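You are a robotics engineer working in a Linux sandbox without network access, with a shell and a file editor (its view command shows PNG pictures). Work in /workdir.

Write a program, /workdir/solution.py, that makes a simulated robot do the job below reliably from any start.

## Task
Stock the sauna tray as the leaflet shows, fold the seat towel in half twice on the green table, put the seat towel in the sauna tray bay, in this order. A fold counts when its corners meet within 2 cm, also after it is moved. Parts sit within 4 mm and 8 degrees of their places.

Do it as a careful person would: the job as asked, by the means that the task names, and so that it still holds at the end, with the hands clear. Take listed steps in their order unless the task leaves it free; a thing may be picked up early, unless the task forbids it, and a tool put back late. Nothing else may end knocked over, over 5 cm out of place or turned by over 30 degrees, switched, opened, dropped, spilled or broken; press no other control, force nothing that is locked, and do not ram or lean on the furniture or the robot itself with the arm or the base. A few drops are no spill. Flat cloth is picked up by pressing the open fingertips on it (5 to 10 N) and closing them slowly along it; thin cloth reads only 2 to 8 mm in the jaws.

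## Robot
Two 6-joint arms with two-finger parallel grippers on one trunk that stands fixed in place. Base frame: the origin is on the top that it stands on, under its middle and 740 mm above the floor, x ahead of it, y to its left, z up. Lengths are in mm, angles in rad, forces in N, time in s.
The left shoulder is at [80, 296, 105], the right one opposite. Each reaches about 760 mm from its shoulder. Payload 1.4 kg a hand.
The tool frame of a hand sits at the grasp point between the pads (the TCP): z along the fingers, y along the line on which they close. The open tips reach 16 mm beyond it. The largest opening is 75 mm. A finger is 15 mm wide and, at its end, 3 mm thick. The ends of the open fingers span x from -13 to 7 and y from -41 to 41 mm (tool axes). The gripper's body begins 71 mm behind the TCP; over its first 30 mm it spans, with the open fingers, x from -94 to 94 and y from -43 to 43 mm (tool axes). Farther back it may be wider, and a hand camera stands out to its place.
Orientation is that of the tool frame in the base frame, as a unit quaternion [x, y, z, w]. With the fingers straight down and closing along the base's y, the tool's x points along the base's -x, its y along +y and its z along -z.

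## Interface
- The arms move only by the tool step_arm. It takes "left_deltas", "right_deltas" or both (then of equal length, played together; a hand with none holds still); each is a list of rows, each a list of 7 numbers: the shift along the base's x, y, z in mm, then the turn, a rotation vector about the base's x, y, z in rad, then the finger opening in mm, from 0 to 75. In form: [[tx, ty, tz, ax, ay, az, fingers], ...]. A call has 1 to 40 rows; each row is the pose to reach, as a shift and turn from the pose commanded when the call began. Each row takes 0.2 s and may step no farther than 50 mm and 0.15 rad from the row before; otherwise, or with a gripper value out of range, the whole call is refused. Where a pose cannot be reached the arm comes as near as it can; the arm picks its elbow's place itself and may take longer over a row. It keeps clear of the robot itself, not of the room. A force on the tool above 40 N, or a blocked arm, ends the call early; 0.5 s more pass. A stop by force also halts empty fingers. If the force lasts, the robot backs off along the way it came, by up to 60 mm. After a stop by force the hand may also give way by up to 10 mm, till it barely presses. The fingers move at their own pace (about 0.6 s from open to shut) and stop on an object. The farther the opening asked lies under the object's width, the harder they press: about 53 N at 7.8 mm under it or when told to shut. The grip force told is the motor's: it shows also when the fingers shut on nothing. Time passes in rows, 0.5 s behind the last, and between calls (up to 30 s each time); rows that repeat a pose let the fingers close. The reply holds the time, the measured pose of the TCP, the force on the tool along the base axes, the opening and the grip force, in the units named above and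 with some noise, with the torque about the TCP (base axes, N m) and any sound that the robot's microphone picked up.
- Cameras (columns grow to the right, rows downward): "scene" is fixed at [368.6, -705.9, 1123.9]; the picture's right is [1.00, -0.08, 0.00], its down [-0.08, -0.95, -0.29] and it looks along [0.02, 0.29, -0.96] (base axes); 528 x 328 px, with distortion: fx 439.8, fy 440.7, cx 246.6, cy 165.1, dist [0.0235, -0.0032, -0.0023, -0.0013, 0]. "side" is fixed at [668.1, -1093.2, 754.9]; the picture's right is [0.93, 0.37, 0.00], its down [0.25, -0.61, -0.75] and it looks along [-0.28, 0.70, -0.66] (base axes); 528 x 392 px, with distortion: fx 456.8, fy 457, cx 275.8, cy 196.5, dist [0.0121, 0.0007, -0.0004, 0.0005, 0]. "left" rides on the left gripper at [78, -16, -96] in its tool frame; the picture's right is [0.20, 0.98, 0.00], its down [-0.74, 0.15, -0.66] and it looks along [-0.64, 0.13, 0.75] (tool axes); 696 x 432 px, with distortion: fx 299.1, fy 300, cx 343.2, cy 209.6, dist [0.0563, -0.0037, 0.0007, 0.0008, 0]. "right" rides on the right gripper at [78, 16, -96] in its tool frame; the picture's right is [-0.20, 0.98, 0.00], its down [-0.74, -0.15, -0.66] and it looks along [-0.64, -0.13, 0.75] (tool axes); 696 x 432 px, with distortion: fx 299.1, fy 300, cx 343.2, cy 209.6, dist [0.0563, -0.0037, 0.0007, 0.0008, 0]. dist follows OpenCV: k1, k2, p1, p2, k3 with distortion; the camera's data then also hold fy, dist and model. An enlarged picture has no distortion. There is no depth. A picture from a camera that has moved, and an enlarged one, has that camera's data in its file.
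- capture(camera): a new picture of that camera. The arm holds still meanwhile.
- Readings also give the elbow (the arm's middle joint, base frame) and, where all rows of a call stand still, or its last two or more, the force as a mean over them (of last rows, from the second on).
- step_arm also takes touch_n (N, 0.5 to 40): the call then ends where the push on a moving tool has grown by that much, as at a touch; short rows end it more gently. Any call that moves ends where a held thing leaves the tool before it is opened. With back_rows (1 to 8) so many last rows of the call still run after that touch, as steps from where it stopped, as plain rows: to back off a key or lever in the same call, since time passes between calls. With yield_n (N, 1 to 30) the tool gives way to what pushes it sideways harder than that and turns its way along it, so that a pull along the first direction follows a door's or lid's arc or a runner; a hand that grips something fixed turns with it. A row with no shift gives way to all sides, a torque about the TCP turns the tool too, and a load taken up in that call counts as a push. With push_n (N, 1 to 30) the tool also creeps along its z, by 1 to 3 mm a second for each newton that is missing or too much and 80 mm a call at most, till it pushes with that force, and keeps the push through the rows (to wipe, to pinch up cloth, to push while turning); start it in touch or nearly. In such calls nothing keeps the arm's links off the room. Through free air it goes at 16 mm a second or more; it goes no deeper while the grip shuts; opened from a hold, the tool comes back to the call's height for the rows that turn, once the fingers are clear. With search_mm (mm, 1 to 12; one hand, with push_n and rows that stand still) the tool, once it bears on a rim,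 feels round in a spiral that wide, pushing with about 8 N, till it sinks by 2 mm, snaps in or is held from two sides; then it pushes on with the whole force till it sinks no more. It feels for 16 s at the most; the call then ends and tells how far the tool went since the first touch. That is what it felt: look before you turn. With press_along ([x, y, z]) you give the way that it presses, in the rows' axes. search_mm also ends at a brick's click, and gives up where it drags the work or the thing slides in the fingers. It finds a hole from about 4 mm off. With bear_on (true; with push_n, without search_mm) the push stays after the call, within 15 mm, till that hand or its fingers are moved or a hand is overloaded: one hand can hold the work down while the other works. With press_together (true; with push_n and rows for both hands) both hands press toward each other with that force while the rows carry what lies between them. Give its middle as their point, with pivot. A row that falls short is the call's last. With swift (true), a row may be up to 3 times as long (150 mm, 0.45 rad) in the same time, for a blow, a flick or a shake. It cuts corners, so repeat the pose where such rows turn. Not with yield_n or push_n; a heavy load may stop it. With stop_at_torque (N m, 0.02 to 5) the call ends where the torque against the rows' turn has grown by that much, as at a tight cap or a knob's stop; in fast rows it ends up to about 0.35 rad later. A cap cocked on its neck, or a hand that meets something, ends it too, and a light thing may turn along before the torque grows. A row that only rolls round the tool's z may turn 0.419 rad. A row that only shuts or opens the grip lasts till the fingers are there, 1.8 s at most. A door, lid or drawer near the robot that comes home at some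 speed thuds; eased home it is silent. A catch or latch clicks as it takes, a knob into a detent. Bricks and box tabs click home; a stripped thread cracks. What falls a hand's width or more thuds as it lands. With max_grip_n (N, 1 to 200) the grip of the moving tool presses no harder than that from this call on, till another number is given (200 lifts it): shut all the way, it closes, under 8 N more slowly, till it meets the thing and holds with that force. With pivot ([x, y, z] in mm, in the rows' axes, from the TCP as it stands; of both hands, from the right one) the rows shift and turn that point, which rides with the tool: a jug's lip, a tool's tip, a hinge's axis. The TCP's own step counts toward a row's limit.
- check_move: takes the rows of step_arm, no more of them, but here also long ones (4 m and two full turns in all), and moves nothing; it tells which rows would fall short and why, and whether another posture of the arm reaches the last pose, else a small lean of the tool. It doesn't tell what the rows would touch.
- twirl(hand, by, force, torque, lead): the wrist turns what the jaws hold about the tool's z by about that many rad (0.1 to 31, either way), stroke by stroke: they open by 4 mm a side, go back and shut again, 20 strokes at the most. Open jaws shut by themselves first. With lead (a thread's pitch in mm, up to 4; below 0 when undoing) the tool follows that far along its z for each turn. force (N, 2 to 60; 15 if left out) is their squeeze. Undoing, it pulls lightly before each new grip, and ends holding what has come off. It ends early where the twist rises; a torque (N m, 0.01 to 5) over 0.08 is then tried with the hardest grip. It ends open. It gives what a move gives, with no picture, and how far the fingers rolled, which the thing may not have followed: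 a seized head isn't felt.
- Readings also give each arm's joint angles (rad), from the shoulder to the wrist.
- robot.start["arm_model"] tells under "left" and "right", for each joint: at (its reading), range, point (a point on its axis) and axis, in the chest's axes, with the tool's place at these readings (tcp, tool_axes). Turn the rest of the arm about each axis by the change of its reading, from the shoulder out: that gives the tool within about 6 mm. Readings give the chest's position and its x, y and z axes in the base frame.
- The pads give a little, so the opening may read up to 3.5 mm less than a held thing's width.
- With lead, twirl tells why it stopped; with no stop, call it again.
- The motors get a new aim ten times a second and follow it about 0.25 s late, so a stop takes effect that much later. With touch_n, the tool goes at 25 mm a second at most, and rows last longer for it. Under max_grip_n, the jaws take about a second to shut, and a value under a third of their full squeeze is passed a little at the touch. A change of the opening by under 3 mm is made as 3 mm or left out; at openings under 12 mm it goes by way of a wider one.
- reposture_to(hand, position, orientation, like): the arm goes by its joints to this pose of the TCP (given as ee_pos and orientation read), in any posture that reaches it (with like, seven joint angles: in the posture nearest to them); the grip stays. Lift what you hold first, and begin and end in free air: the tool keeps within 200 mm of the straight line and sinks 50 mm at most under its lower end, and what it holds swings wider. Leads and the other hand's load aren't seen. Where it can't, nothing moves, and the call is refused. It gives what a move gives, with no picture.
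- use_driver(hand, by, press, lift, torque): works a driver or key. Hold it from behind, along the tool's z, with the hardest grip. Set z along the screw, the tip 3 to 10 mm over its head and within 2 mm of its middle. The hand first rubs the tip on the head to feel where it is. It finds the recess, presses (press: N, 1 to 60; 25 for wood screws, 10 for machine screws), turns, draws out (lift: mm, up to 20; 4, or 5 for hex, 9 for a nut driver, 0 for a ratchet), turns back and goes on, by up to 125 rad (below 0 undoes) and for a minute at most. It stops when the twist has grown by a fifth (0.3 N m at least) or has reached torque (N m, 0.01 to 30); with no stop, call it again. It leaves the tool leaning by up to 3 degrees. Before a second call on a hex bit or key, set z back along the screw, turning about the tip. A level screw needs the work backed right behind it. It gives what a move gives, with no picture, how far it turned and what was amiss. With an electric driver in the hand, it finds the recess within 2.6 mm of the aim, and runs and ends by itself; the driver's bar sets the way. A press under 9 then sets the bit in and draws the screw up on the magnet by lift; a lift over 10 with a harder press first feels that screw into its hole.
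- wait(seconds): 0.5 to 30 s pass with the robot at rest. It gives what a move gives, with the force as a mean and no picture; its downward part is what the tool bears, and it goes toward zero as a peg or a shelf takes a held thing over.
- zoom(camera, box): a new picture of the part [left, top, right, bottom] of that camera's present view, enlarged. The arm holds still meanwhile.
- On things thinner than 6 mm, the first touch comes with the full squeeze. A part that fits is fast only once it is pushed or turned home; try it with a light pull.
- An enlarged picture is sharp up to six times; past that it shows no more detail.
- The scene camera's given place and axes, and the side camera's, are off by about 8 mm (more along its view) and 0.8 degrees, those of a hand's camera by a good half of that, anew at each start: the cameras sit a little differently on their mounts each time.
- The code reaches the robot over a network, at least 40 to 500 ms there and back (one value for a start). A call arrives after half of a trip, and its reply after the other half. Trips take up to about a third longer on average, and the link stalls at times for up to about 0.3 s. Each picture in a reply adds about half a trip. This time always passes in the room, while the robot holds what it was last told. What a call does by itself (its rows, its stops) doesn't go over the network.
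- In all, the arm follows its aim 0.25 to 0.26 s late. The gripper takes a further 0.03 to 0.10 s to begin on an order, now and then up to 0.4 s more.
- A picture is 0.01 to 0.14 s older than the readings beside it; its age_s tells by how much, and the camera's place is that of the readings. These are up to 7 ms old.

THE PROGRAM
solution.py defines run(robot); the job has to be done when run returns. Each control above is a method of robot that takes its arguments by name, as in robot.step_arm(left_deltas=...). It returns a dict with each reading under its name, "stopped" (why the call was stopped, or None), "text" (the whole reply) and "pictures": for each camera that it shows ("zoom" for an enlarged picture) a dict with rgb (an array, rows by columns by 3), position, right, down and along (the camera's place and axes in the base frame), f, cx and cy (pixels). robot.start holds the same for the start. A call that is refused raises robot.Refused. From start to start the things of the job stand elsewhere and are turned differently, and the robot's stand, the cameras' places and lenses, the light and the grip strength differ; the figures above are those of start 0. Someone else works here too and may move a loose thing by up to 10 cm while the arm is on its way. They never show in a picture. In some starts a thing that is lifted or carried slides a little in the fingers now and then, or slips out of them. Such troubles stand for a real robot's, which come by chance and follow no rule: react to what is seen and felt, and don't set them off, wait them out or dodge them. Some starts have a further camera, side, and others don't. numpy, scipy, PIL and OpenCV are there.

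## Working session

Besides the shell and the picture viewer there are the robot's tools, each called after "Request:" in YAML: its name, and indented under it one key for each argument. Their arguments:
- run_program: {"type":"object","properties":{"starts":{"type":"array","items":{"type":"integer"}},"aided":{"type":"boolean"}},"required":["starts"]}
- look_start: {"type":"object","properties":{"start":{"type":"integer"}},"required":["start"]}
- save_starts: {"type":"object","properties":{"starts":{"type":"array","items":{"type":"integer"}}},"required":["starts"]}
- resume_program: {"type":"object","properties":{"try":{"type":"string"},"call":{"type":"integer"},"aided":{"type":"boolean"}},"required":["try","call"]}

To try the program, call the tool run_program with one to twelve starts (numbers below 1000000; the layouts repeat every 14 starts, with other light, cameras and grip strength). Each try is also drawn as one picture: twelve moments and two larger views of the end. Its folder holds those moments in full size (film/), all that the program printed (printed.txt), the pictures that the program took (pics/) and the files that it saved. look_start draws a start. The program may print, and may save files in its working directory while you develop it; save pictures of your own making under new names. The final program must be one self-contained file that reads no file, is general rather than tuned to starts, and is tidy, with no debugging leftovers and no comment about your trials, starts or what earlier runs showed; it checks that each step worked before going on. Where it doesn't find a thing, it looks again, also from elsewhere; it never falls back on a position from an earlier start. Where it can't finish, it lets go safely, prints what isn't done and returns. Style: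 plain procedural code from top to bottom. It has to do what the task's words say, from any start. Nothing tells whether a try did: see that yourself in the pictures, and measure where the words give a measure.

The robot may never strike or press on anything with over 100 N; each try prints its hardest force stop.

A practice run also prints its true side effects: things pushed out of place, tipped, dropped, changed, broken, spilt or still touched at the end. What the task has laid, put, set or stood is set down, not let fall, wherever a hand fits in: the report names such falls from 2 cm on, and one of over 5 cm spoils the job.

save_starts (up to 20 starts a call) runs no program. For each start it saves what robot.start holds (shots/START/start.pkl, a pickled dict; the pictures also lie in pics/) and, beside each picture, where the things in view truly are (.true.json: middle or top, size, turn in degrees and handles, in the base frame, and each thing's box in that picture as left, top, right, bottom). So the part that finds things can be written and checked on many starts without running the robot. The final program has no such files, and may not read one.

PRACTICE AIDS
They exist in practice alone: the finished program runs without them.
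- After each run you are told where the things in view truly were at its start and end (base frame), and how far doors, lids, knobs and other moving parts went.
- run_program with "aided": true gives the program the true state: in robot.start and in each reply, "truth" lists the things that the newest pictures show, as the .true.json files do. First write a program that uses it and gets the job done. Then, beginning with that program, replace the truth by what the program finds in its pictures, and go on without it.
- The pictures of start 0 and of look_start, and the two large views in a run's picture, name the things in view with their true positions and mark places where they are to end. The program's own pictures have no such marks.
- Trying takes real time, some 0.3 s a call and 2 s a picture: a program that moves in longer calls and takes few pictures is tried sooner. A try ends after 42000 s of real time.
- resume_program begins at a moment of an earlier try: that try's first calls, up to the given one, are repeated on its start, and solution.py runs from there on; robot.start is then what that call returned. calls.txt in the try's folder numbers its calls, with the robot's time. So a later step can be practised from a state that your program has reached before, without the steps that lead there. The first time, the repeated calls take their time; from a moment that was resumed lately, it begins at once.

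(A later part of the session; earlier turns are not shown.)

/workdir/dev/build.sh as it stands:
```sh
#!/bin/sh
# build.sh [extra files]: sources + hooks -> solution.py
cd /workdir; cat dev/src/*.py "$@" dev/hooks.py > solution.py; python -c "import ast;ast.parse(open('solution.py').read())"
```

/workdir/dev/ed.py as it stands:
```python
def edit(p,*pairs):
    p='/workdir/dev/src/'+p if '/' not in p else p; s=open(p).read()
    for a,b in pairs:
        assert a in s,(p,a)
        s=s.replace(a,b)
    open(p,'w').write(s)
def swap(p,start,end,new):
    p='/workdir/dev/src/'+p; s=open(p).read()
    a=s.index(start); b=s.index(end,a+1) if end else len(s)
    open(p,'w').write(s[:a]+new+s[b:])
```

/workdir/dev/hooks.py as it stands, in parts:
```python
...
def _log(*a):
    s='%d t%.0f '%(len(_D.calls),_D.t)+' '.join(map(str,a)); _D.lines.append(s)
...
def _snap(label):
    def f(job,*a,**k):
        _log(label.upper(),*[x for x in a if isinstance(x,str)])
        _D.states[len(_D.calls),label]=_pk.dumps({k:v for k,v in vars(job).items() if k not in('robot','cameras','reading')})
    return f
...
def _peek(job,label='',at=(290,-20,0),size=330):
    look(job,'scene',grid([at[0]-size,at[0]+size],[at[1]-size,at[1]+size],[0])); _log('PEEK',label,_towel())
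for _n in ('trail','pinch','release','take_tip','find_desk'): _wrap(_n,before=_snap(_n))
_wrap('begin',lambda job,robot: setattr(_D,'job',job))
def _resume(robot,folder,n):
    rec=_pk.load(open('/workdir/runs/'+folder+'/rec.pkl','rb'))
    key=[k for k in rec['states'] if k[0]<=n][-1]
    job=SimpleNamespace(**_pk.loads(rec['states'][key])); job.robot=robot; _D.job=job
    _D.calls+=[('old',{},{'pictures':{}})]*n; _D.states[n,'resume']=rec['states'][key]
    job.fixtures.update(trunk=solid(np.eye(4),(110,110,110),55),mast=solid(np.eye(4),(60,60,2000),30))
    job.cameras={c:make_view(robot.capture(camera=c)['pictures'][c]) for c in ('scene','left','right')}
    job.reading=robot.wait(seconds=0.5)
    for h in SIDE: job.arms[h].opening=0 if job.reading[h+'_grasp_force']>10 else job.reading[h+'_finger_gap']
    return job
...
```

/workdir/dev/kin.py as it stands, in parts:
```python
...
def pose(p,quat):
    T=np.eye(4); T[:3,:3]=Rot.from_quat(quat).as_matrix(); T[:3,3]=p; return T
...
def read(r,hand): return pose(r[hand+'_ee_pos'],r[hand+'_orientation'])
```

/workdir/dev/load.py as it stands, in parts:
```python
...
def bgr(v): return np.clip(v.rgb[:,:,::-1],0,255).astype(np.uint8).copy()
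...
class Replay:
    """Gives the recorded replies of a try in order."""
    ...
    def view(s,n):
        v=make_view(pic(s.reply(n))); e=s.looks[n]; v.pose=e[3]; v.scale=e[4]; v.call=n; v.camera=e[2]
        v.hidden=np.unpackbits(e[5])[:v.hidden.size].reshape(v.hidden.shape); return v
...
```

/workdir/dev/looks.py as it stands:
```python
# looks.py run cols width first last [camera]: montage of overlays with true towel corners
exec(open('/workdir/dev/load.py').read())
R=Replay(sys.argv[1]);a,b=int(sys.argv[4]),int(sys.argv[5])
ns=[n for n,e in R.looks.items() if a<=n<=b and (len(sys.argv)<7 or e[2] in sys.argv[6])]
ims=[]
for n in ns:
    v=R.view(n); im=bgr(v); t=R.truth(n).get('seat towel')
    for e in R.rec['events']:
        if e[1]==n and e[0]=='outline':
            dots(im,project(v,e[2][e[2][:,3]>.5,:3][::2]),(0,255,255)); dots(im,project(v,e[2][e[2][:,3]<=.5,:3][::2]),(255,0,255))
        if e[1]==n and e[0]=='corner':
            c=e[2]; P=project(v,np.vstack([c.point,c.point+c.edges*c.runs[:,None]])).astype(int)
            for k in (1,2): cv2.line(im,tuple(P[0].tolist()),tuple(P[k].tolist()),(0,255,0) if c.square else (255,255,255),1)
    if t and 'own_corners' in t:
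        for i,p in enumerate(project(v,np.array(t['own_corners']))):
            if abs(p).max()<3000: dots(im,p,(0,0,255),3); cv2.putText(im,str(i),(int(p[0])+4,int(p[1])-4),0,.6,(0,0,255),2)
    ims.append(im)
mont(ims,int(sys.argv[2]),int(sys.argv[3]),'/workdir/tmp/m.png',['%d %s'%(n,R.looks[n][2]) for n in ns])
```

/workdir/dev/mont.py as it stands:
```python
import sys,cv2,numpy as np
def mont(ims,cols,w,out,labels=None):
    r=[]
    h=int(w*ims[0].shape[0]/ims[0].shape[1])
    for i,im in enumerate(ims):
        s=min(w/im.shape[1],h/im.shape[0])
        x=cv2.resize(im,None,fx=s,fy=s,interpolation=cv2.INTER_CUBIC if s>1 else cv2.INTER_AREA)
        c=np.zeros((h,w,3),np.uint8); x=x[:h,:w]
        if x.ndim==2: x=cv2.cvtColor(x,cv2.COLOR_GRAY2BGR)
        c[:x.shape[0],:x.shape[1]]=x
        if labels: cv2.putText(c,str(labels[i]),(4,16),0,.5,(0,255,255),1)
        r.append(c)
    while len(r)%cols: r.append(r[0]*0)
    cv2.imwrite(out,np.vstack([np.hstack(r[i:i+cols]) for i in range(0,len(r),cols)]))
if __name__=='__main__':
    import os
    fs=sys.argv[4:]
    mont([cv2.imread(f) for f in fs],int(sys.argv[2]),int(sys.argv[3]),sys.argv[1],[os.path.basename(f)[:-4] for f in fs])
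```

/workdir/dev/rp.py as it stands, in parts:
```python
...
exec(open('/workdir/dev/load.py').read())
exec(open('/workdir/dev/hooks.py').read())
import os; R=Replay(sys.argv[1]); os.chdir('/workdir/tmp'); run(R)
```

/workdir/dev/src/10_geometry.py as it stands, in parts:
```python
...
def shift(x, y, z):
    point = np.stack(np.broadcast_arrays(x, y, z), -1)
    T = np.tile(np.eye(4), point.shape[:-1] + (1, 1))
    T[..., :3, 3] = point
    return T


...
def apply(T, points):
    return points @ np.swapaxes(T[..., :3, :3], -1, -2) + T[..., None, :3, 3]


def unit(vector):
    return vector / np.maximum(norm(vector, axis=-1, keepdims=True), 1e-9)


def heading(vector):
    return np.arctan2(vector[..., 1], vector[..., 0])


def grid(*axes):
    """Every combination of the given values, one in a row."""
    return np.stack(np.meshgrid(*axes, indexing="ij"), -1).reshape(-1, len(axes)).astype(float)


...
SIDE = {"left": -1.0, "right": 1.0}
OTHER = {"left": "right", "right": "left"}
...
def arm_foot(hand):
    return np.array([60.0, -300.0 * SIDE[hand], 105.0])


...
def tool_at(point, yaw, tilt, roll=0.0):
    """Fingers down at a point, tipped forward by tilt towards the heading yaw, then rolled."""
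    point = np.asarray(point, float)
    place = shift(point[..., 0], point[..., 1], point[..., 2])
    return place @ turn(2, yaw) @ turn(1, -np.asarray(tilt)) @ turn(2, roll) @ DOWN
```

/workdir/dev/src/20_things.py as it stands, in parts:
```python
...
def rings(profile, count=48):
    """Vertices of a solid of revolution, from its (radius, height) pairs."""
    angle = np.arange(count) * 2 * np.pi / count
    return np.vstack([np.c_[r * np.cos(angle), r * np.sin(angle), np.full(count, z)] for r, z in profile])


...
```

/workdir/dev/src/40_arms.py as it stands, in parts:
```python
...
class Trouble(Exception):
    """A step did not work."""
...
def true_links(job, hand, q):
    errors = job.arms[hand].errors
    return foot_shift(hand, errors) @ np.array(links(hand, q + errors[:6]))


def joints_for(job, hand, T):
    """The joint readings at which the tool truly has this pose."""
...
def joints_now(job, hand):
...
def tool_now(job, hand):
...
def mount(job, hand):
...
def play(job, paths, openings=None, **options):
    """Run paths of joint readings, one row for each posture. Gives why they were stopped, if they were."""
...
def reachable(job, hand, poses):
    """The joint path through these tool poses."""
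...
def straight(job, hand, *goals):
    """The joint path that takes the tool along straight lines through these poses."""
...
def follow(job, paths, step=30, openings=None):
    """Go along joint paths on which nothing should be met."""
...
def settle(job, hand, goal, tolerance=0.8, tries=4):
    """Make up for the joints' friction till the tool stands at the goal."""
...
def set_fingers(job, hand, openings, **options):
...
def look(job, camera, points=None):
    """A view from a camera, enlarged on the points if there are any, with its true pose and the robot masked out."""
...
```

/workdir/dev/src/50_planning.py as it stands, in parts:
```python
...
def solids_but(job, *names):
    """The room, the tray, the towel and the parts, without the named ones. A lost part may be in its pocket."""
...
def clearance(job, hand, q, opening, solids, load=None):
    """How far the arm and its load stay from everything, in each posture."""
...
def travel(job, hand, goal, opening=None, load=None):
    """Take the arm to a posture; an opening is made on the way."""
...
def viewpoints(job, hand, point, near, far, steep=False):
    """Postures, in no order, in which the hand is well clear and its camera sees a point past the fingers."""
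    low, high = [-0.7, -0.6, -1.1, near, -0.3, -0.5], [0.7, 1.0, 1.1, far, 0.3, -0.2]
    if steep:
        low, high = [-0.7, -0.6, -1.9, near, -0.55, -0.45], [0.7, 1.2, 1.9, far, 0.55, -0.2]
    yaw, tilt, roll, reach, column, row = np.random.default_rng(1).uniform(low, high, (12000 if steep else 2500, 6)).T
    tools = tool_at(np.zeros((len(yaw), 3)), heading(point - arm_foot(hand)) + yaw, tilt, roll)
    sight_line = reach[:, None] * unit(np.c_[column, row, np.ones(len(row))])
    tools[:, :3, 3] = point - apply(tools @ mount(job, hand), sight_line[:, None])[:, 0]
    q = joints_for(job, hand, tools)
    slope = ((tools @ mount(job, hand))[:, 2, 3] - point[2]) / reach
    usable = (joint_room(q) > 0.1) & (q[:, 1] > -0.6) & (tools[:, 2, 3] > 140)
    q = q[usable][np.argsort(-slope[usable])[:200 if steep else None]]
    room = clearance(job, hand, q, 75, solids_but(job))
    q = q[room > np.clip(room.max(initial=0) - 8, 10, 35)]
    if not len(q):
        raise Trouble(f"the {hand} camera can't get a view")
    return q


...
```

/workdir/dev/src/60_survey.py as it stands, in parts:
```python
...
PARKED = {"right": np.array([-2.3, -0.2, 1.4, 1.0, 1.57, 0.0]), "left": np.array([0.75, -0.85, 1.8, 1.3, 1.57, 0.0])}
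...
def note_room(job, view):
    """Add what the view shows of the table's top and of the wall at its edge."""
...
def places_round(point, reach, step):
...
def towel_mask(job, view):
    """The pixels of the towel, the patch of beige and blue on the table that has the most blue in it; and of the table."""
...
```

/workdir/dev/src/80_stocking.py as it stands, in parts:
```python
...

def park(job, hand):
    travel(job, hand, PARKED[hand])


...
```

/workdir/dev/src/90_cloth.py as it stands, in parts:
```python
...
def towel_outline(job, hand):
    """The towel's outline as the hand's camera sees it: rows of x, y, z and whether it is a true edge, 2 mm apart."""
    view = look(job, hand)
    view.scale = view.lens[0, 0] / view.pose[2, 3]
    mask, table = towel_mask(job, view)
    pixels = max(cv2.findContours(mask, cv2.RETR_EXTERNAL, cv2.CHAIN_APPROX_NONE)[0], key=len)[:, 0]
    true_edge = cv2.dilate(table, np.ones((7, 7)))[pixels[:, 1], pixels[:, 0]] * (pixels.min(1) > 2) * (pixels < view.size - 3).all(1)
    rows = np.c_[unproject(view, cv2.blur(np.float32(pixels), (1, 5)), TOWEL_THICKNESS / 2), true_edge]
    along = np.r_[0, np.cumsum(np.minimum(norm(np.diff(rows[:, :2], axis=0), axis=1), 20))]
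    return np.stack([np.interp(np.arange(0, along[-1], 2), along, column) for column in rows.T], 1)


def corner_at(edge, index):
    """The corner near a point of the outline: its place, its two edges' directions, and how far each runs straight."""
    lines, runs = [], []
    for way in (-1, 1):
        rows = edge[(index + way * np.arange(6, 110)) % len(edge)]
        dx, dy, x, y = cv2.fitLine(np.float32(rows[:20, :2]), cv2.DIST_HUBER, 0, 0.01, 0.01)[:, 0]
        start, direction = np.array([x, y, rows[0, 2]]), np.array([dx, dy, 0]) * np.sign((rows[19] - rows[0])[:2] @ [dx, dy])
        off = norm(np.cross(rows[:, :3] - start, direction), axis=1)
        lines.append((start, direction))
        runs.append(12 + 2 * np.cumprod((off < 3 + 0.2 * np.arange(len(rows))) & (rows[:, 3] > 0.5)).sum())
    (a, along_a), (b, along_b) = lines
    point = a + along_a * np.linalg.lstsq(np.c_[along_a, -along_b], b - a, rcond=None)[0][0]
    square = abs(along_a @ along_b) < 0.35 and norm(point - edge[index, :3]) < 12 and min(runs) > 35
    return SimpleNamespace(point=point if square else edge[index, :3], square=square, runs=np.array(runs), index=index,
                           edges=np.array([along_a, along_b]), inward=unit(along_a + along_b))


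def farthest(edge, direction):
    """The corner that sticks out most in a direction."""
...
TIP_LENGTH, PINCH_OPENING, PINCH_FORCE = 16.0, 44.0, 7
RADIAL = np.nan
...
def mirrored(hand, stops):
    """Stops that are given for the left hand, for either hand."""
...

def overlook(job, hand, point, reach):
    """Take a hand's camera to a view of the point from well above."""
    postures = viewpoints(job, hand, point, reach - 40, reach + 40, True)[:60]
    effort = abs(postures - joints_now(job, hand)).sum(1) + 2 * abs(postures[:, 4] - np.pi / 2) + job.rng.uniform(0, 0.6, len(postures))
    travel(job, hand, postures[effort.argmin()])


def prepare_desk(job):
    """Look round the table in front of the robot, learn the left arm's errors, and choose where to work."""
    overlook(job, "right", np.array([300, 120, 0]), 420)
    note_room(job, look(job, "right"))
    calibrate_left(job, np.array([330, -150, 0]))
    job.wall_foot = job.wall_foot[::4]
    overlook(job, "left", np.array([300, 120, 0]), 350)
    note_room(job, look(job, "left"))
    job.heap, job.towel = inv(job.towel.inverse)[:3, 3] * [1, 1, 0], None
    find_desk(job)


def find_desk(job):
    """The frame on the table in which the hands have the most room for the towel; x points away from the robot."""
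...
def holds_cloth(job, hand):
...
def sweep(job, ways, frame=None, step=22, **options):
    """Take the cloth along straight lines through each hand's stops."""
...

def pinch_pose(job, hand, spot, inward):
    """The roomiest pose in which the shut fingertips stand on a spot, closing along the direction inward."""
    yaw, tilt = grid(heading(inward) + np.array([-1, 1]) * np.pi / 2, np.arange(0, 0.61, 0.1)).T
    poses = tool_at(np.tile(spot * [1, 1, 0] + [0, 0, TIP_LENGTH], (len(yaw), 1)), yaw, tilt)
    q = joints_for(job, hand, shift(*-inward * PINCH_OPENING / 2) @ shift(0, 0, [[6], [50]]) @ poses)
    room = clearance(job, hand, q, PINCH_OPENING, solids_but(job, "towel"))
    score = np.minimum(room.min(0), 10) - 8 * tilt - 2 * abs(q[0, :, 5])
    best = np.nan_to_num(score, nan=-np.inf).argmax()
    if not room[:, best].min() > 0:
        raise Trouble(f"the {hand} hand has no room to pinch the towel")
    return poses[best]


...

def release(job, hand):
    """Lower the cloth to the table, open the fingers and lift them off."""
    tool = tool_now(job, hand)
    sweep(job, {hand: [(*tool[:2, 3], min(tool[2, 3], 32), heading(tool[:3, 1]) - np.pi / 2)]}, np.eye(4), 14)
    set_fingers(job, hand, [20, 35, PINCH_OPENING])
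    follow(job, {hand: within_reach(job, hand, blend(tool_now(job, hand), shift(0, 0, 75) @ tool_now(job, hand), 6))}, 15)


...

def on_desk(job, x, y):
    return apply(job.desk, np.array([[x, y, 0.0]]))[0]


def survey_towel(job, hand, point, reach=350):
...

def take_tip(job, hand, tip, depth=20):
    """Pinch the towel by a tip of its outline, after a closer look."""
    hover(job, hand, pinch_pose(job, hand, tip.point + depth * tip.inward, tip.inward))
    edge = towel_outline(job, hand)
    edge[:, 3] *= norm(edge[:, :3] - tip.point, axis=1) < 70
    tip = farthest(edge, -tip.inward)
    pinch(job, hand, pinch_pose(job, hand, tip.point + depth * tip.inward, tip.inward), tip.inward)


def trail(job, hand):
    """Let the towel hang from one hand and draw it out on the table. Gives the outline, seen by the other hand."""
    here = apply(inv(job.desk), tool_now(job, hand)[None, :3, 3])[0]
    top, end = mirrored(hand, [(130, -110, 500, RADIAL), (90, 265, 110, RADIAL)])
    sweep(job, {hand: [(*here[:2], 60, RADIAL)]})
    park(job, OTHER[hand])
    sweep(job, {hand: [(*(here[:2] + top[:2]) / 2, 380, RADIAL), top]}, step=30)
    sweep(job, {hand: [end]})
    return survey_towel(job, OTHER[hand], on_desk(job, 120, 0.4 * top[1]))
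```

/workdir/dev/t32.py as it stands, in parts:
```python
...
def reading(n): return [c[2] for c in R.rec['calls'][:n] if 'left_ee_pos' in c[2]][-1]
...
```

```bash
cd /workdir && python - <<'EOF'
exec(open('/workdir/dev/ed.py').read())
swap('90_cloth.py','def pinch_pose','def release','''def pinch_pose(job, hand, spot, inward, freedom=0.0):
    """The roomiest pose in which the shut fingertips stand on a spot, closing about along the direction inward."""
    side, off, tilt = grid([-1, 1], np.linspace(-freedom, freedom, 5 if freedom else 1), np.arange(0, 0.61, 0.1)).T
    poses = tool_at(np.tile(spot * [1, 1, 0] + [0, 0, TIP_LENGTH], (len(off), 1)), heading(inward) + side * np.pi / 2 + off, tilt)
    q = joints_for(job, hand, shift(*-inward * PINCH_OPENING / 2) @ shift(0, 0, [[6], [50]]) @ poses)
    room = clearance(job, hand, q, PINCH_OPENING, solids_but(job, "towel")).min(0)
    score = np.where(room > 0, np.minimum(room, 10) - 8 * tilt - 5 * abs(off) - 2 * abs(q[0, :, 5]), -np.inf)
    if not np.isfinite(score.max()):
        raise Trouble(f"the {hand} hand has no room to pinch the towel")
    return poses[score.argmax()]


def hover(job, hand, pose):
    travel(job, hand, joints_for(job, hand, shift(0, 0, 50) @ pose), PINCH_OPENING)


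def pinch(job, hand, pose, inward):
    """Pin the cloth with one fingertip and sweep its edge against that one with the other."""
    openings = np.r_[np.linspace(PINCH_OPENING, 4, 9), 0, 0]
    poses = pose @ shift(0, -np.sign(inward @ pose[:3, 1]) * np.maximum(openings - 6, 0) / 2, 0)
    follow(job, {hand: straight(job, hand, shift(0, 0, 30) @ poses[0], shift(0, 0, 14) @ poses[0])}, 10)
    settle(job, hand, shift(0, 0, 14) @ poses[0], 1.5, 2)
    press = {"push_n": PINCH_FORCE, "press_along": [0, 0, -1]}
    set_fingers(job, hand, [PINCH_OPENING] * 6, **press)
    play(job, {hand: reachable(job, hand, poses @ inv(poses[0]) @ tool_now(job, hand))}, {hand: openings}, **press)
    if not holds_cloth(job, hand):
        raise Trouble("the fingers missed the towel")


''')
swap('90_cloth.py','def take_tip','def trail','''def take_tip(job, hand, tip, depth=24):
    """Pinch the towel by a tip of its outline, after a closer look."""
    hover(job, hand, pinch_pose(job, hand, tip.point + depth * tip.inward, tip.inward, 0.8))
    edge = towel_outline(job, hand)
    edge[:, 3] *= norm(edge[:, :3] - tip.point, axis=1) < 70
    closer = farthest(edge, -tip.inward)
    tip = closer if closer.square or not tip.square else tip
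    pinch(job, hand, pinch_pose(job, hand, tip.point + depth * tip.inward, tip.inward, 0.8), tip.inward)


def take_heap(job):
    """Pinch the lying towel by its best tip. Gives the hand that holds it."""
    edge = survey_towel(job, "right", job.heap)
    tips = [farthest(edge, direction) for direction in rings([(1, 0)], 12)]
    for tip in sorted(tips, key=lambda tip: tip.edges[0] @ -tip.edges[1] - tip.square - 0.02 * min(*tip.runs, 40)):
        for hand in sorted(SIDE, key=lambda hand: norm(tip.point - arm_foot(hand))):
            try:
                pinch_pose(job, hand, tip.point + 24 * tip.inward, tip.inward, 0.8)
            except Trouble:
                continue
            park(job, OTHER[hand])
            take_tip(job, hand, tip)
            return hand
    raise Trouble("the towel lies out of reach")


''')
edit('90_cloth.py',('''    view = look(job, hand)
    view.scale''','''    view = look(job, hand)
    note_room(job, view)
    view.scale'''),
('''    square = abs(along_a @ along_b) < 0.35''','''    inward = unit(edge[(index + np.r_[-25:26]) % len(edge), :3].mean(0) - edge[index, :3])
    square = abs(along_a @ along_b) < 0.35'''),("inward=unit(along_a + along_b))","inward=unit(along_a + along_b) if square else inward)"))
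EOF
cat > dev/x3.py <<'EOF'


def _main(robot):
    job=_resume(robot,'025_start2',304); job.heap=np.array([217,-139,0.]); job.towel=None; find_desk(job)
    hand=take_heap(job)
    for k in range(2):
        look(job,hand)
        edge=trail(job,hand)
        tip=farthest(edge,unit((on_desk(job,120,0)-tool_now(job,hand)[:3,3])*[1,1,0])); _peek(job)
        if k==1: break
        take_tip(job,OTHER[hand],tip)
        release(job,hand); hand=OTHER[hand]
    _snap('end')(job)
EOF
sh dev/build.sh dev/x3.py
```

```text
(no output)
```

Request:
resume_program:
  try: "025_start2"
  call: 304
  aided: true

```text
start 2: the program ran to its end; ended at 538 s after 5 calls; force stops 0; side effects: none; picture: runs/026_start2/film.png
truly, at the start (base frame, mm): tar shampoo bottle middle [453.0, -198.0, 57.0], turned -25.0 degrees; lotion bottle middle [154.0, -330.0, 52.0], turned 131.0 degrees; birch scent bottle middle [250.0, -316.0, 49.0], turned -47.0 degrees; sauna honey bottle middle [179.0, -428.0, 40.0], turned -138.0 degrees; tar soap bar middle [300.0, -375.0, 35.0], turned 103.0 degrees; sauna sand timer middle [482.0, -267.0, 9.0], turned -44.0 degrees; nail brush middle [354.0, -253.0, 43.0], turned -136.0 degrees; pumice stone middle [242.0, -461.0, 38.0], turned 78.0 degrees; seat towel middle [217.0, -139.0, 21.0], its own corners [[182.0, -137.0, 3.0], [99.0, -172.0, 3.0], [236.0, -263.0, 3.0], [270.0, 8.0, 3.0]], 29% lying open; green table top [375.0, -191.0, 0.0], turned -45.0 degrees; sauna tray bay top [541.0, -463.0, 5.0], turned -45.0 degrees; sauna tray middle [502.0, -502.0, 15.0], turned -45.0 degrees
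truly, at the end (base frame, mm): tar shampoo bottle middle [466.0, -675.0, 63.0], turned -69.0 degrees; lotion bottle middle [330.0, -537.0, 58.0], turned 11.0 degrees; birch scent bottle middle [420.0, -629.0, 55.0], turned 147.0 degrees; sauna honey bottle middle [378.0, -584.0, 46.0], turned 117.0 degrees; tar soap bar middle [504.0, -628.0, 41.0], turned 135.0 degrees; sauna sand timer middle [458.0, -583.0, 71.0], turned -45.0 degrees; nail brush middle [418.0, -540.0, 49.0], turned -45.0 degrees; pumice stone middle [372.0, -497.0, 44.0], turned 134.0 degrees; seat towel middle [217.0, -139.0, 21.0], its own corners [[182.0, -137.0, 3.0], [99.0, -172.0, 3.0], [236.0, -263.0, 3.0], [270.0, 8.0, 3.0]], 29% lying open; green table top [375.0, -191.0, 0.0], turned -45.0 degrees; sauna tray bay top [541.0, -463.0, 5.0], turned -45.0 degrees
Refused: 75.1 is not a number from 0 to 75
308 t537 END cpu 1 8
```

```bash
cd /workdir; cat runs/026_start2/log.txt | cut -c1-170
```

```text
308 t537 FIND_DESK
308 t537 END cpu 1 8
```

```bash
cd /workdir && python - <<'EOF'
exec(open('/workdir/dev/ed.py').read())
edit('/workdir/dev/hooks.py',("else job.reading[h+'_finger_gap']","else min(75,job.reading[h+'_finger_gap'])"))
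edit('90_cloth.py',('''    edge = survey_towel(job, "right", job.heap)
''','''    park(job, "left")
    edge = survey_towel(job, "right", job.heap)
'''))
edit('80_stocking.py',('''def park(job, hand):
    travel(job, hand, PARKED[hand])''','''def park(job, hand):
    if abs(joints_now(job, hand) - PARKED[hand]).max() > 0.05:
        travel(job, hand, PARKED[hand])'''))
EOF
sh dev/build.sh dev/x3.py
```

```text
(no output)
```

Request:
resume_program:
  try: "025_start2"
  call: 304
  aided: true

```text
start 2: the program ran to its end; ended at 638 s after 43 calls; force stops 0; side effects: st cloth is still touched; picture: runs/027_start2/film.png
truly, at the start (base frame, mm): tar shampoo bottle middle [453.0, -198.0, 57.0], turned -25.0 degrees; lotion bottle middle [154.0, -330.0, 52.0], turned 131.0 degrees; birch scent bottle middle [250.0, -316.0, 49.0], turned -47.0 degrees; sauna honey bottle middle [179.0, -428.0, 40.0], turned -138.0 degrees; tar soap bar middle [300.0, -375.0, 35.0], turned 103.0 degrees; sauna sand timer middle [482.0, -267.0, 9.0], turned -44.0 degrees; nail brush middle [354.0, -253.0, 43.0], turned -136.0 degrees; pumice stone middle [242.0, -461.0, 38.0], turned 78.0 degrees; seat towel middle [217.0, -139.0, 21.0], its own corners [[182.0, -137.0, 3.0], [99.0, -172.0, 3.0], [236.0, -263.0, 3.0], [270.0, 8.0, 3.0]], 29% lying open; green table top [375.0, -191.0, 0.0], turned -45.0 degrees; sauna tray bay top [541.0, -463.0, 5.0], turned -45.0 degrees; sauna tray middle [502.0, -502.0, 15.0], turned -45.0 degrees
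truly, at the end (base frame, mm): tar shampoo bottle middle [466.0, -675.0, 63.0], turned -69.0 degrees; lotion bottle middle [330.0, -537.0, 58.0], turned 11.0 degrees; birch scent bottle middle [420.0, -629.0, 55.0], turned 147.0 degrees; sauna honey bottle middle [378.0, -584.0, 46.0], turned 117.0 degrees; tar soap bar middle [504.0, -628.0, 41.0], turned 135.0 degrees; sauna sand timer middle [458.0, -583.0, 71.0], turned -45.0 degrees; nail brush middle [418.0, -540.0, 49.0], turned -45.0 degrees; pumice stone middle [372.0, -497.0, 44.0], turned 134.0 degrees; seat towel middle [304.0, -168.0, 23.0], its own corners [[345.0, -142.0, 3.0], [210.0, -288.0, 59.0], [282.0, -204.0, 3.0], [358.0, 21.0, 9.0]], 37% lying open; green table top [375.0, -191.0, 0.0], turned -45.0 degrees; sauna tray bay top [541.0, -463.0, 5.0], turned -45.0 degrees; sauna tray middle [502.0, -502.0, 15.0], turned -45.0 degrees
347 t637 END cpu 1 8
```

```bash
cd /workdir; cat runs/027_start2/log.txt | cut -c1-150
```

```text
308 t537 FIND_DESK
309 t542   step l 15 d -97.6 125.0 -1.3 at 168 198 287 F 1 1 2 gap 75.1 0.1  
310 t547   step r 20 d 522.8 156.1 -81.7 at 357 -400 253 F 0 1 -0 gap 75.1 0.1  
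311 t550   step r 12 d -135.4 339.4 -36.9 at 223 -63 214 F -0 -1 -0 gap 75.1 0.0  
312 t550  outline right 466 TRUE 182 -137 3 | 99 -172 3 | 236 -263 3 | 270 8 3 open 0.29
312 t550  corner 355 -94 BLUNT 127 runs [182  88] true#3 err 84.9 -102.0 -1.0
312 t550  corner 345 -66 BLUNT 132 runs [ 12 114] true#3 err 74.6 -74.4 -1.0
312 t550  corner 269 11 square 83 runs [114  90] true#3 err -1.1 3.2 -1.0
312 t550  corner 267 13 square 77 runs [118  98] true#3 err -3.1 4.8 -1.0
312 t550  corner 265 14 square 72 runs [120  96] true#3 err -5.0 6.5 -1.0
312 t550  corner 173 -80 BLUNT 106 runs [52 12] true#0 err -8.9 56.8 -1.0
312 t550  corner 139 -237 BLUNT 30 runs [56 12] true#1 err 39.8 -65.4 -1.0
312 t550  corner 139 -237 BLUNT 30 runs [56 12] true#1 err 39.8 -65.4 -1.0
312 t550  corner 148 -248 BLUNT 14 runs [12 80] true#2 err -88.4 14.9 -1.0
312 t550  corner 236 -271 square 86 runs [ 62 112] true#2 err -0.0 -8.4 -1.0
312 t550  corner 250 -260 BLUNT 85 runs [ 12 110] true#2 err 14.5 2.9 -1.0
312 t550  corner 315 -196 BLUNT 159 runs [110 136] true#2 err 79.2 67.1 -1.0
313 t555   step r 20 d -27.3 -533.9 64.3 at 194 -594 276 F 0 -0 -1 gap 75.1 0.1  
314 t558   step r 12 d -361.8 38.3 55.6 at -166 -556 336 F 1 1 -0 gap 75.1 0.1  
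314 t558 TAKE_TIP left
315 t562   step l 13 d 98.5 -219.9 -213.3 at 268 -19 74 F -2 1 -1 gap 44.0 0.0  
316 t562  outline left 384 TRUE 182 -137 3 | 99 -172 3 | 236 -263 3 | 270 8 3 open 0.29
316 t562  corner 267 10 square 81 runs [46 68] true#3 err -3.0 2.2 -1.0
316 t562 PINCH left
317 t564   step l 5 d -4.8 12.1 -38.0 at 262 -9 36 F 0 -0 0 gap 44.0 0.0  
318 t565   step l 1 d 0.8 1.0 1.3 at 264 -8 36 F -1 1 0 gap 44.0 0.0  
319 t567   step l 6 d 0.0 0.0 0.0 at 263 -8 26 F 0 1 8 gap 44.0 0.1 {'push_n': 7} 
320 t570   step l 11 d 2.6 -19.0 0.4 at 264 -24 27 F -0 2 7 gap 2.7 56.8 {'push_n': 7} 
321 t570 TRAIL left
322 t575   step l 17 d -1.6 -0.7 38.0 at 266 -28 60 F 2 -2 -1 gap 2.2 56.1  
323 t580   step l 20 d 27.2 -142.2 453.0 at 294 -169 508 F -0 -1 1 gap 2.2 55.9  
324 t581   step l 1 d 1.4 -11.5 19.8 at 295 -180 529 F 0 -1 0 gap 2.2 55.8  
325 t585   step l 20 d -22.4 271.3 -320.7 at 272 88 214 F -0 -0 -0 gap 2.2 55.7  
326 t587   step l 6 d -5.9 89.0 -101.4 at 263 180 111 F 0 -0 0 gap 2.2 55.9  
327 t592   step r 20 d 539.0 130.5 -78.9 at 370 -428 258 F -1 -0 -0 gap 75.1 0.0  
328 t595   step r 11 d -50.4 341.0 -33.1 at 318 -84 225 F -1 -1 1 gap 75.1 0.0  
329 t595  outline right 397 TRUE 357 -110 3 | 228 -199 7 | 326 15 3 | 266 188 92 open 0.42
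329 t595  corner 291 -255 BLUNT 54 runs [160  78] true#1 err 63.4 -55.7 -5.0
330 t595 PEEK  TRUE 357 -110 3 | 228 -199 7 | 326 15 3 | 266 188 92 open 0.42
330 t595 TAKE_TIP right
331 t598   step r 9 d -29.2 -145.7 -155.6 at 289 -231 69 F 1 -0 1 gap 44.0 0.1  
332 t598  outline right 371 TRUE 357 -110 3 | 228 -199 7 | 326 15 3 | 266 188 92 open 0.42
332 t598  corner 303 -240 BLUNT 50 runs [74 12] true#1 err 74.9 -40.9 -5.0
332 t598 PINCH right
333 t602   step r 12 d 13.3 -3.8 -36.0 at 303 -234 32 F -0 -1 0 gap 44.0 0.1  
334 t604   step r 6 d 0.0 0.0 0.0 at 303 -234 23 F 1 1 6 gap 44.0 0.1 {'push_n': 7} 
335 t612   step r 11 d -8.5 17.3 -0.0 at 296 -219 22 F 2 -1 6 gap 4.1 17.9 {'push_n': 7} 
335 t612 RELEASE left
336 t614   step l 6 d 1.3 -0.9 -76.2 at 266 178 34 F -1 0 1 gap 2.2 55.7  
337 t615   step l 3 d 0.0 0.0 0.0 at 267 179 33 F -0 1 0 gap 44.0 0.1  
338 t617   step l 6 d -1.4 0.8 75.1 at 266 181 109 F -0 0 -1 gap 44.0 0.1  
339 t617 TRAIL right
340 t619   step r 3 d -0.4 -0.3 40.7 at 297 -217 59 F -1 1 1 gap 3.0 12.6  
341 t622   step l 9 d -99.6 19.8 176.3 at 168 202 285 F -0 -0 -0 gap 44.0 0.1  
342 t626   step r 20 d 12.3 246.1 447.4 at 306 31 505 F -0 -0 -2 gap 3.0 12.6  
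343 t631   step r 20 d -26.2 -288.4 -301.6 at 280 -259 206 F 0 0 1 gap 3.0 12.0  
344 t633   step r 6 d -10.1 -86.3 -93.9 at 269 -344 114 F -0 1 1 gap 3.0 13.0  
345 t637   step l 17 d 127.5 -210.6 -16.0 at 293 -9 270 F -1 1 -2 gap 44.0 0.1  
346 t637  outline left 285 TRUE 345 -142 3 | 210 -288 59 | 282 -204 3 | 358 21 9 open 0.37
346 t637  corner 313 25 BLUNT 143 runs [ 54 108] true#3 err -45.3 4.0 -7.0
347 t637 PEEK  TRUE 345 -142 3 | 210 -288 59 | 282 -204 3 | 358 21 9 open 0.37
347 t637 END
347 t637 END cpu 1 8
```

```bash
cd /workdir; python dev/looks.py 027_start2 3 530 312 999
```

```text
(no output)
```

View /workdir/tmp/m.png

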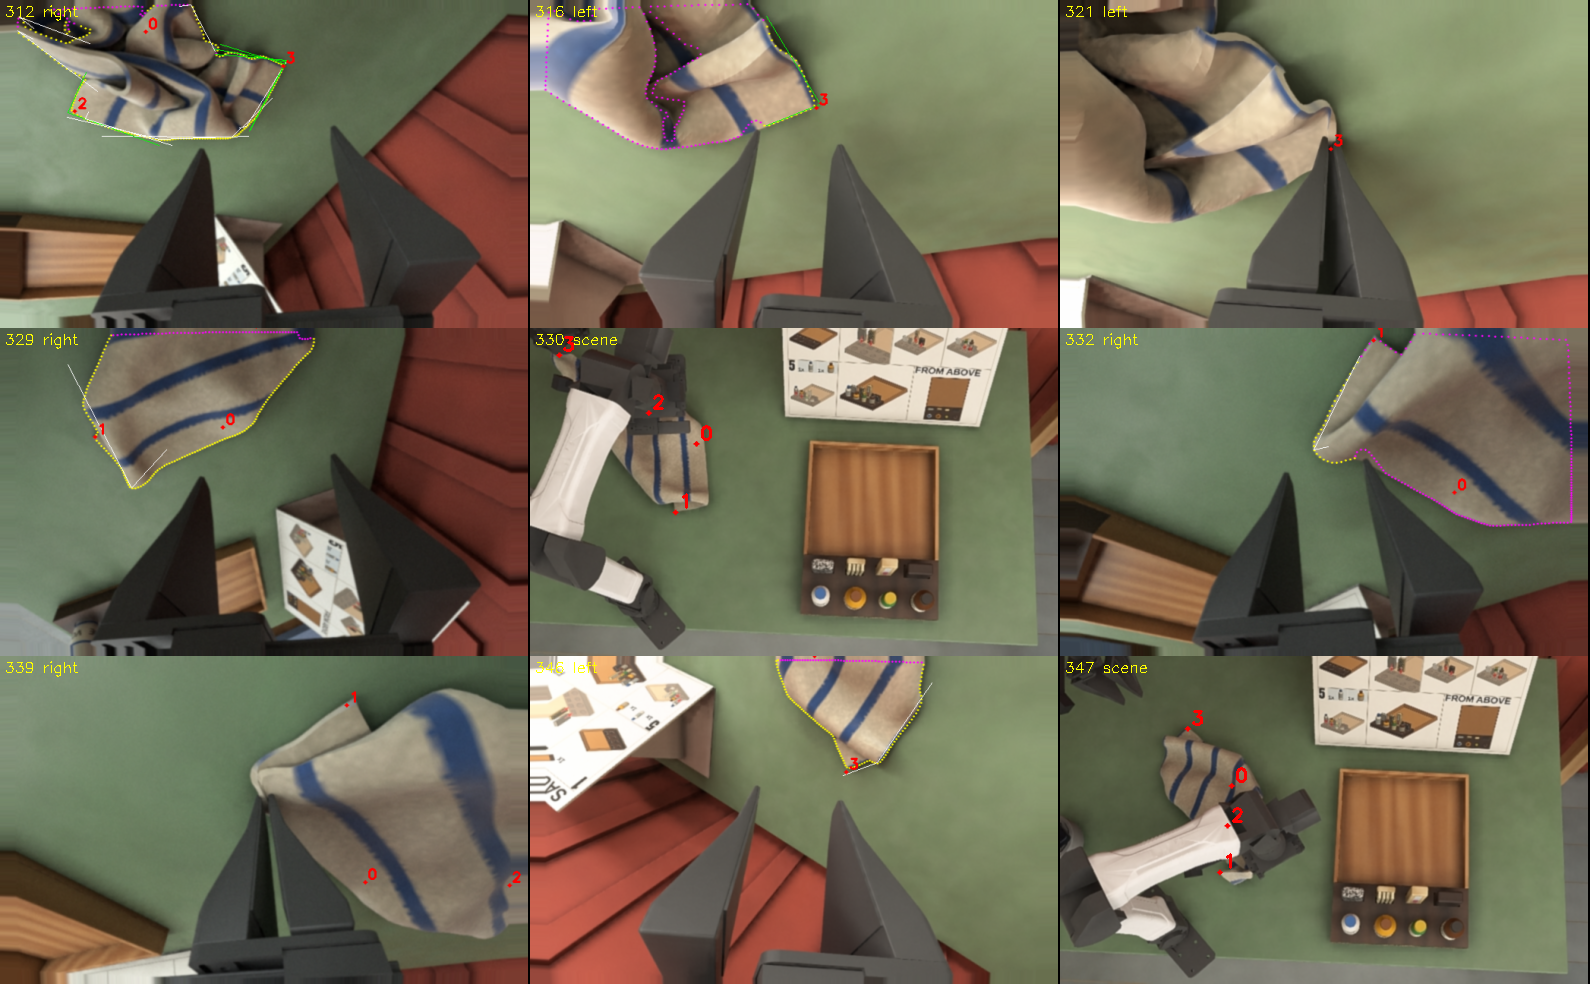

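```bash
cd /workdir
cat > dev/t33.py <<'EOF'
exec(open('dev/load.py').read())
R=Replay('027_start2'); ims=[]
for n in (316,332,329):
    key=[k for k in R.rec['states'] if k[0]<=n][-1]; job=SimpleNamespace(**pickle.loads(R.rec['states'][key]))
    v=R.view(n); v.scale=v.lens[0,0]/v.pose[2,3]; m,t=towel_mask(job,v); im=bgr(v)
    im[m>0,2]=255; im[t>0,0]=200; im[v.hidden>0]//=2; ims.append(im)
mont(ims,3,530,'tmp/m.png')
EOF
python dev/t33.py
```

```text
(no output)
```

View /workdir/tmp/m.png

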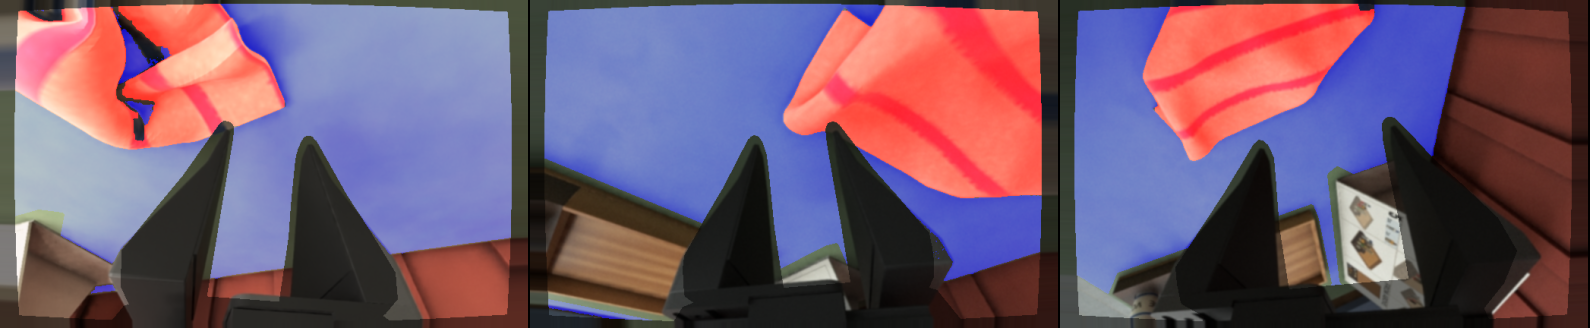

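```bash
cd /workdir && python - <<'EOF'
exec(open('/workdir/dev/ed.py').read())
swap('90_cloth.py','def overlook','def prepare_desk','''def overlook(job, hand, points):
    """Take a hand's camera to where it sees as many of the points as it can, from as steeply above as it can."""
    postures = viewpoints(job, hand, points.mean(0), 220, 480, True)
    cameras = true_links(job, hand, postures)[3] @ mount(job, hand)
    x, y, z = np.moveaxis(apply(inv(cameras), points), -1, 0)
    free = np.minimum.reduce([1.05 * z - abs(x), y + 0.66 * z, 0.8 * np.maximum(abs(x) - 0.3 * z, 0) - 0.1 * z - y])
    slope = unit(cameras[:, None, :3, 3] - points)[..., 2]
    score = np.minimum(free / 50, 0.2).mean(1) + slope.mean(1) - 0.04 * abs(postures - joints_now(job, hand)).sum(1)
    travel(job, hand, postures[(score + job.rng.uniform(0, 0.04, len(score))).argmax()])


''')
edit('50_planning.py',('[:200 if steep else None]','[:400 if steep else None]'))
edit('90_cloth.py',('''    overlook(job, "right", np.array([300, 120, 0]), 420)
''','''    overlook(job, "right", places_round((300, 120), 150, 150))
'''),('''    overlook(job, "left", np.array([300, 120, 0]), 350)
''','''    overlook(job, "left", places_round((300, 120), 150, 150))
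'''),('''{hand: openings}, **press)''','''{hand: openings}, max_grip_n=200, **press)'''))
swap('90_cloth.py','def on_desk','def take_tip','''def on_desk(job, xs, ys):
    return apply(job.desk, grid(xs, ys, [0]))


def desk_place(job, hand):
    return (inv(job.desk) @ tool_now(job, hand))[:3, 3]


def survey_towel(job, hand, points):
    overlook(job, hand, points)
    return towel_outline(job, hand)


''')
edit('90_cloth.py',('survey_towel(job, "right", job.heap)','survey_towel(job, "right", places_round(job.heap, 110, 110))'))
swap('90_cloth.py','def trail',None,'''def trail(job, hand):
    """Let the towel hang from one hand, then draw it along so that its lowest tip trails on the table."""
    here = desk_place(job, hand)
    sweep(job, {hand: [(*here[:2], 60, RADIAL)]})
    park(job, OTHER[hand])
    top, *way = mirrored(hand, [(120, -180, 490, RADIAL), (115, -20, 370, RADIAL), (105, 150, 300, RADIAL), (90, 280, 270, RADIAL),
                                (90, 280, 200, RADIAL)])
    sweep(job, {hand: [(*(here[:2] + top[:2]) / 2, 380, RADIAL), top]}, step=30)
    sweep(job, {hand: way})


def take_flank(job, hand):
    """Pinch the trailing towel at its side, well off the line from the other hand to its tip."""
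    held = tool_now(job, OTHER[hand])[:3, 3] * [1, 1, 0]
    edge = survey_towel(job, hand, on_desk(job, [20, 110, 200], SIDE[hand] * np.array([-70, 20, 110])))
    tip = farthest(edge, SIDE[OTHER[hand]] * job.desk[:3, 1])
    back = unit(held - tip.point)
    along, aside = (edge[:, :3] - tip.point) @ back, np.cross(back, edge[:, :3] - tip.point)[:, 2]
    best = np.where((edge[:, 3] > 0.5) & (along < 130), abs(aside), 0).argmax()
    inward = unit(np.cross([0, 0, 1], edge[best - 8, :3] - edge[(best + 8) % len(edge), :3]))
    inward *= -np.sign(np.cross(back, inward)[2] * aside[best])
    pose = pinch_pose(job, hand, edge[best, :3] + 22 * inward, inward, 0.8)
    hover(job, hand, pose)
    pinch(job, hand, pose, inward)


def both_hands(stops):
    return {hand: mirrored(hand, stops) for hand in SIDE}


def stretch(job, height):
    """Lift the towel with both hands and part them till it is taut. Gives half their distance, with some slack."""
    sweep(job, {hand: [(*desk_place(job, hand)[:2], max(desk_place(job, hand)[2], 70), RADIAL)] for hand in SIDE})
    sweep(job, both_hands([(60, 125, height, -np.pi / 3)]), step=30)
    sweep(job, both_hands([(60, 215, height, -np.pi / 3)]), step=5, touch_n=7)
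    half = norm(desk_place(job, "left") - desk_place(job, "right")) / 2 - 10
    sweep(job, both_hands([(40, half, height, -np.pi / 3)]))
    return half


def lay_out(job, half, height):
    """Draw the stretched towel away from the robot so that its lower part lies on the table."""
    sweep(job, both_hands([(130, half, height - 110, -np.pi / 3), (280, half, height - 200, -np.pi / 3)]))
''')
edit('/workdir/dev/hooks.py',("('trail','pinch','release','take_tip','find_desk')","('trail','pinch','release','take_tip','find_desk','take_flank','stretch','lay_out')"))
EOF
cat > dev/x3.py <<'EOF'


def _main(robot):
    job=_resume(robot,'027_start2',321); hand='left'; other=OTHER[hand]
    trail(job,hand); _peek(job)
    take_flank(job,other); look(job,other)
    half=stretch(job,330); _log('half',half); _peek(job)
    lay_out(job,half,330); _peek(job)
    release(job,other)
    edge=survey_towel(job,other,on_desk(job,[-20,60,140],[-100,0,100]))
    tip=farthest(edge,-job.desk[:3,0])
    _snap('end')(job)
EOF
sh dev/build.sh dev/x3.py
```

```text
(no output)
```

Request:
resume_program:
  try: "027_start2"
  call: 321
  aided: true

```text
start 2: the program ran to its end; ended at 612 s after 18 calls; force stops 0; side effects: st cloth is still touched; picture: runs/028_start2/film.png
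truly, at the start (base frame, mm): tar shampoo bottle middle [453.0, -198.0, 57.0], turned -25.0 degrees; lotion bottle middle [154.0, -330.0, 52.0], turned 131.0 degrees; birch scent bottle middle [250.0, -316.0, 49.0], turned -47.0 degrees; sauna honey bottle middle [179.0, -428.0, 40.0], turned -138.0 degrees; tar soap bar middle [300.0, -375.0, 35.0], turned 103.0 degrees; sauna sand timer middle [482.0, -267.0, 9.0], turned -44.0 degrees; nail brush middle [354.0, -253.0, 43.0], turned -136.0 degrees; pumice stone middle [242.0, -461.0, 38.0], turned 78.0 degrees; seat towel middle [217.0, -139.0, 21.0], its own corners [[182.0, -137.0, 3.0], [99.0, -172.0, 3.0], [236.0, -263.0, 3.0], [270.0, 8.0, 3.0]], 29% lying open; green table top [375.0, -191.0, 0.0], turned -45.0 degrees; sauna tray bay top [541.0, -463.0, 5.0], turned -45.0 degrees; sauna tray middle [502.0, -502.0, 15.0], turned -45.0 degrees
truly, at the end (base frame, mm): tar shampoo bottle middle [466.0, -675.0, 63.0], turned -69.0 degrees; lotion bottle middle [330.0, -537.0, 58.0], turned 11.0 degrees; birch scent bottle middle [420.0, -629.0, 55.0], turned 147.0 degrees; sauna honey bottle middle [378.0, -584.0, 46.0], turned 117.0 degrees; tar soap bar middle [504.0, -628.0, 41.0], turned 135.0 degrees; sauna sand timer middle [458.0, -583.0, 71.0], turned -45.0 degrees; nail brush middle [418.0, -540.0, 49.0], turned -45.0 degrees; pumice stone middle [372.0, -497.0, 44.0], turned 134.0 degrees; seat towel middle [283.0, 53.0, 28.0], its own corners [[372.0, -1.0, 4.0], [234.0, -154.0, 3.0], [267.0, 84.0, 3.0], [269.0, 201.0, 185.0]], 40% lying open; green table top [375.0, -191.0, 0.0], turned -45.0 degrees; sauna tray bay top [541.0, -463.0, 5.0], turned -45.0 degrees
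<run_path>.Trouble: the fingers missed the towel
339 t612 END cpu 0 8
```

```bash
cd /workdir; cat runs/028_start2/log.txt | cut -c1-150; python dev/looks.py 028_start2 3 530 312 999
```

```text
325 t573 TRAIL left
326 t577   step l 17 d -1.6 -0.7 38.0 at 266 -28 60 F 1 -1 -0 gap 2.2 55.8  
327 t582   step l 20 d 16.9 -182.2 421.4 at 284 -207 479 F -1 3 -1 gap 2.2 56.3  
328 t583   step l 3 d 2.4 -40.1 41.0 at 286 -248 518 F -0 -1 -0 gap 2.2 55.7  
329 t588   step l 20 d -7.6 271.2 -186.1 at 275 21 336 F 1 -2 1 gap 2.2 56.0  
330 t591   step l 13 d -10.3 172.7 -131.2 at 265 195 205 F 0 0 0 gap 2.2 56.5  
331 t591 PEEK  TRUE 371 -2 13 | 232 -154 3 | 264 87 3 | 269 201 185 open 0.4
331 t591 TAKE_FLANK right
332 t596   step r 20 d 509.1 177.1 0.6 at 340 -380 336 F 0 -0 0 gap 75.1 0.2  
333 t600   step r 12 d -156.6 319.2 7.1 at 184 -61 343 F 0 0 1 gap 75.1 0.1  
334 t600  outline right 472 TRUE 371 -2 13 | 232 -154 3 | 264 87 3 | 269 201 185 open 0.4
334 t600  corner 262 -160 BLUNT 116 runs [12 56] true#1 err 29.8 -5.5 -1.0
335 t604   step r 16 d 176.3 43.2 -274.0 at 357 -17 69 F 2 1 1 gap 44.0 0.0  
335 t604 PINCH right
336 t606   step r 5 d 17.7 -11.2 -35.3 at 377 -28 35 F 0 0 0 gap 44.0 0.2  
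337 t607   step r 1 d -1.8 -0.0 -0.5 at 376 -28 32 F 1 1 0 gap 44.0 0.1  
338 t609   step r 6 d 0.0 0.0 0.0 at 376 -28 20 F 2 2 11 gap 44.0 0.0 {'push_n': 7} 
339 t612   step r 11 d -15.5 11.2 -0.0 at 365 -19 20 F 1 -2 7 gap 0.0 43.0 {'max_grip_n': 200, 'push_n': 7} 
339 t612 CRASH <run_path>.Trouble: the fingers missed the towel < 1816, in pinch < 1892, in take_flank < 1935, in _main < 2049, in run < Traceback (mo
339 t612 END cpu 0 8
```

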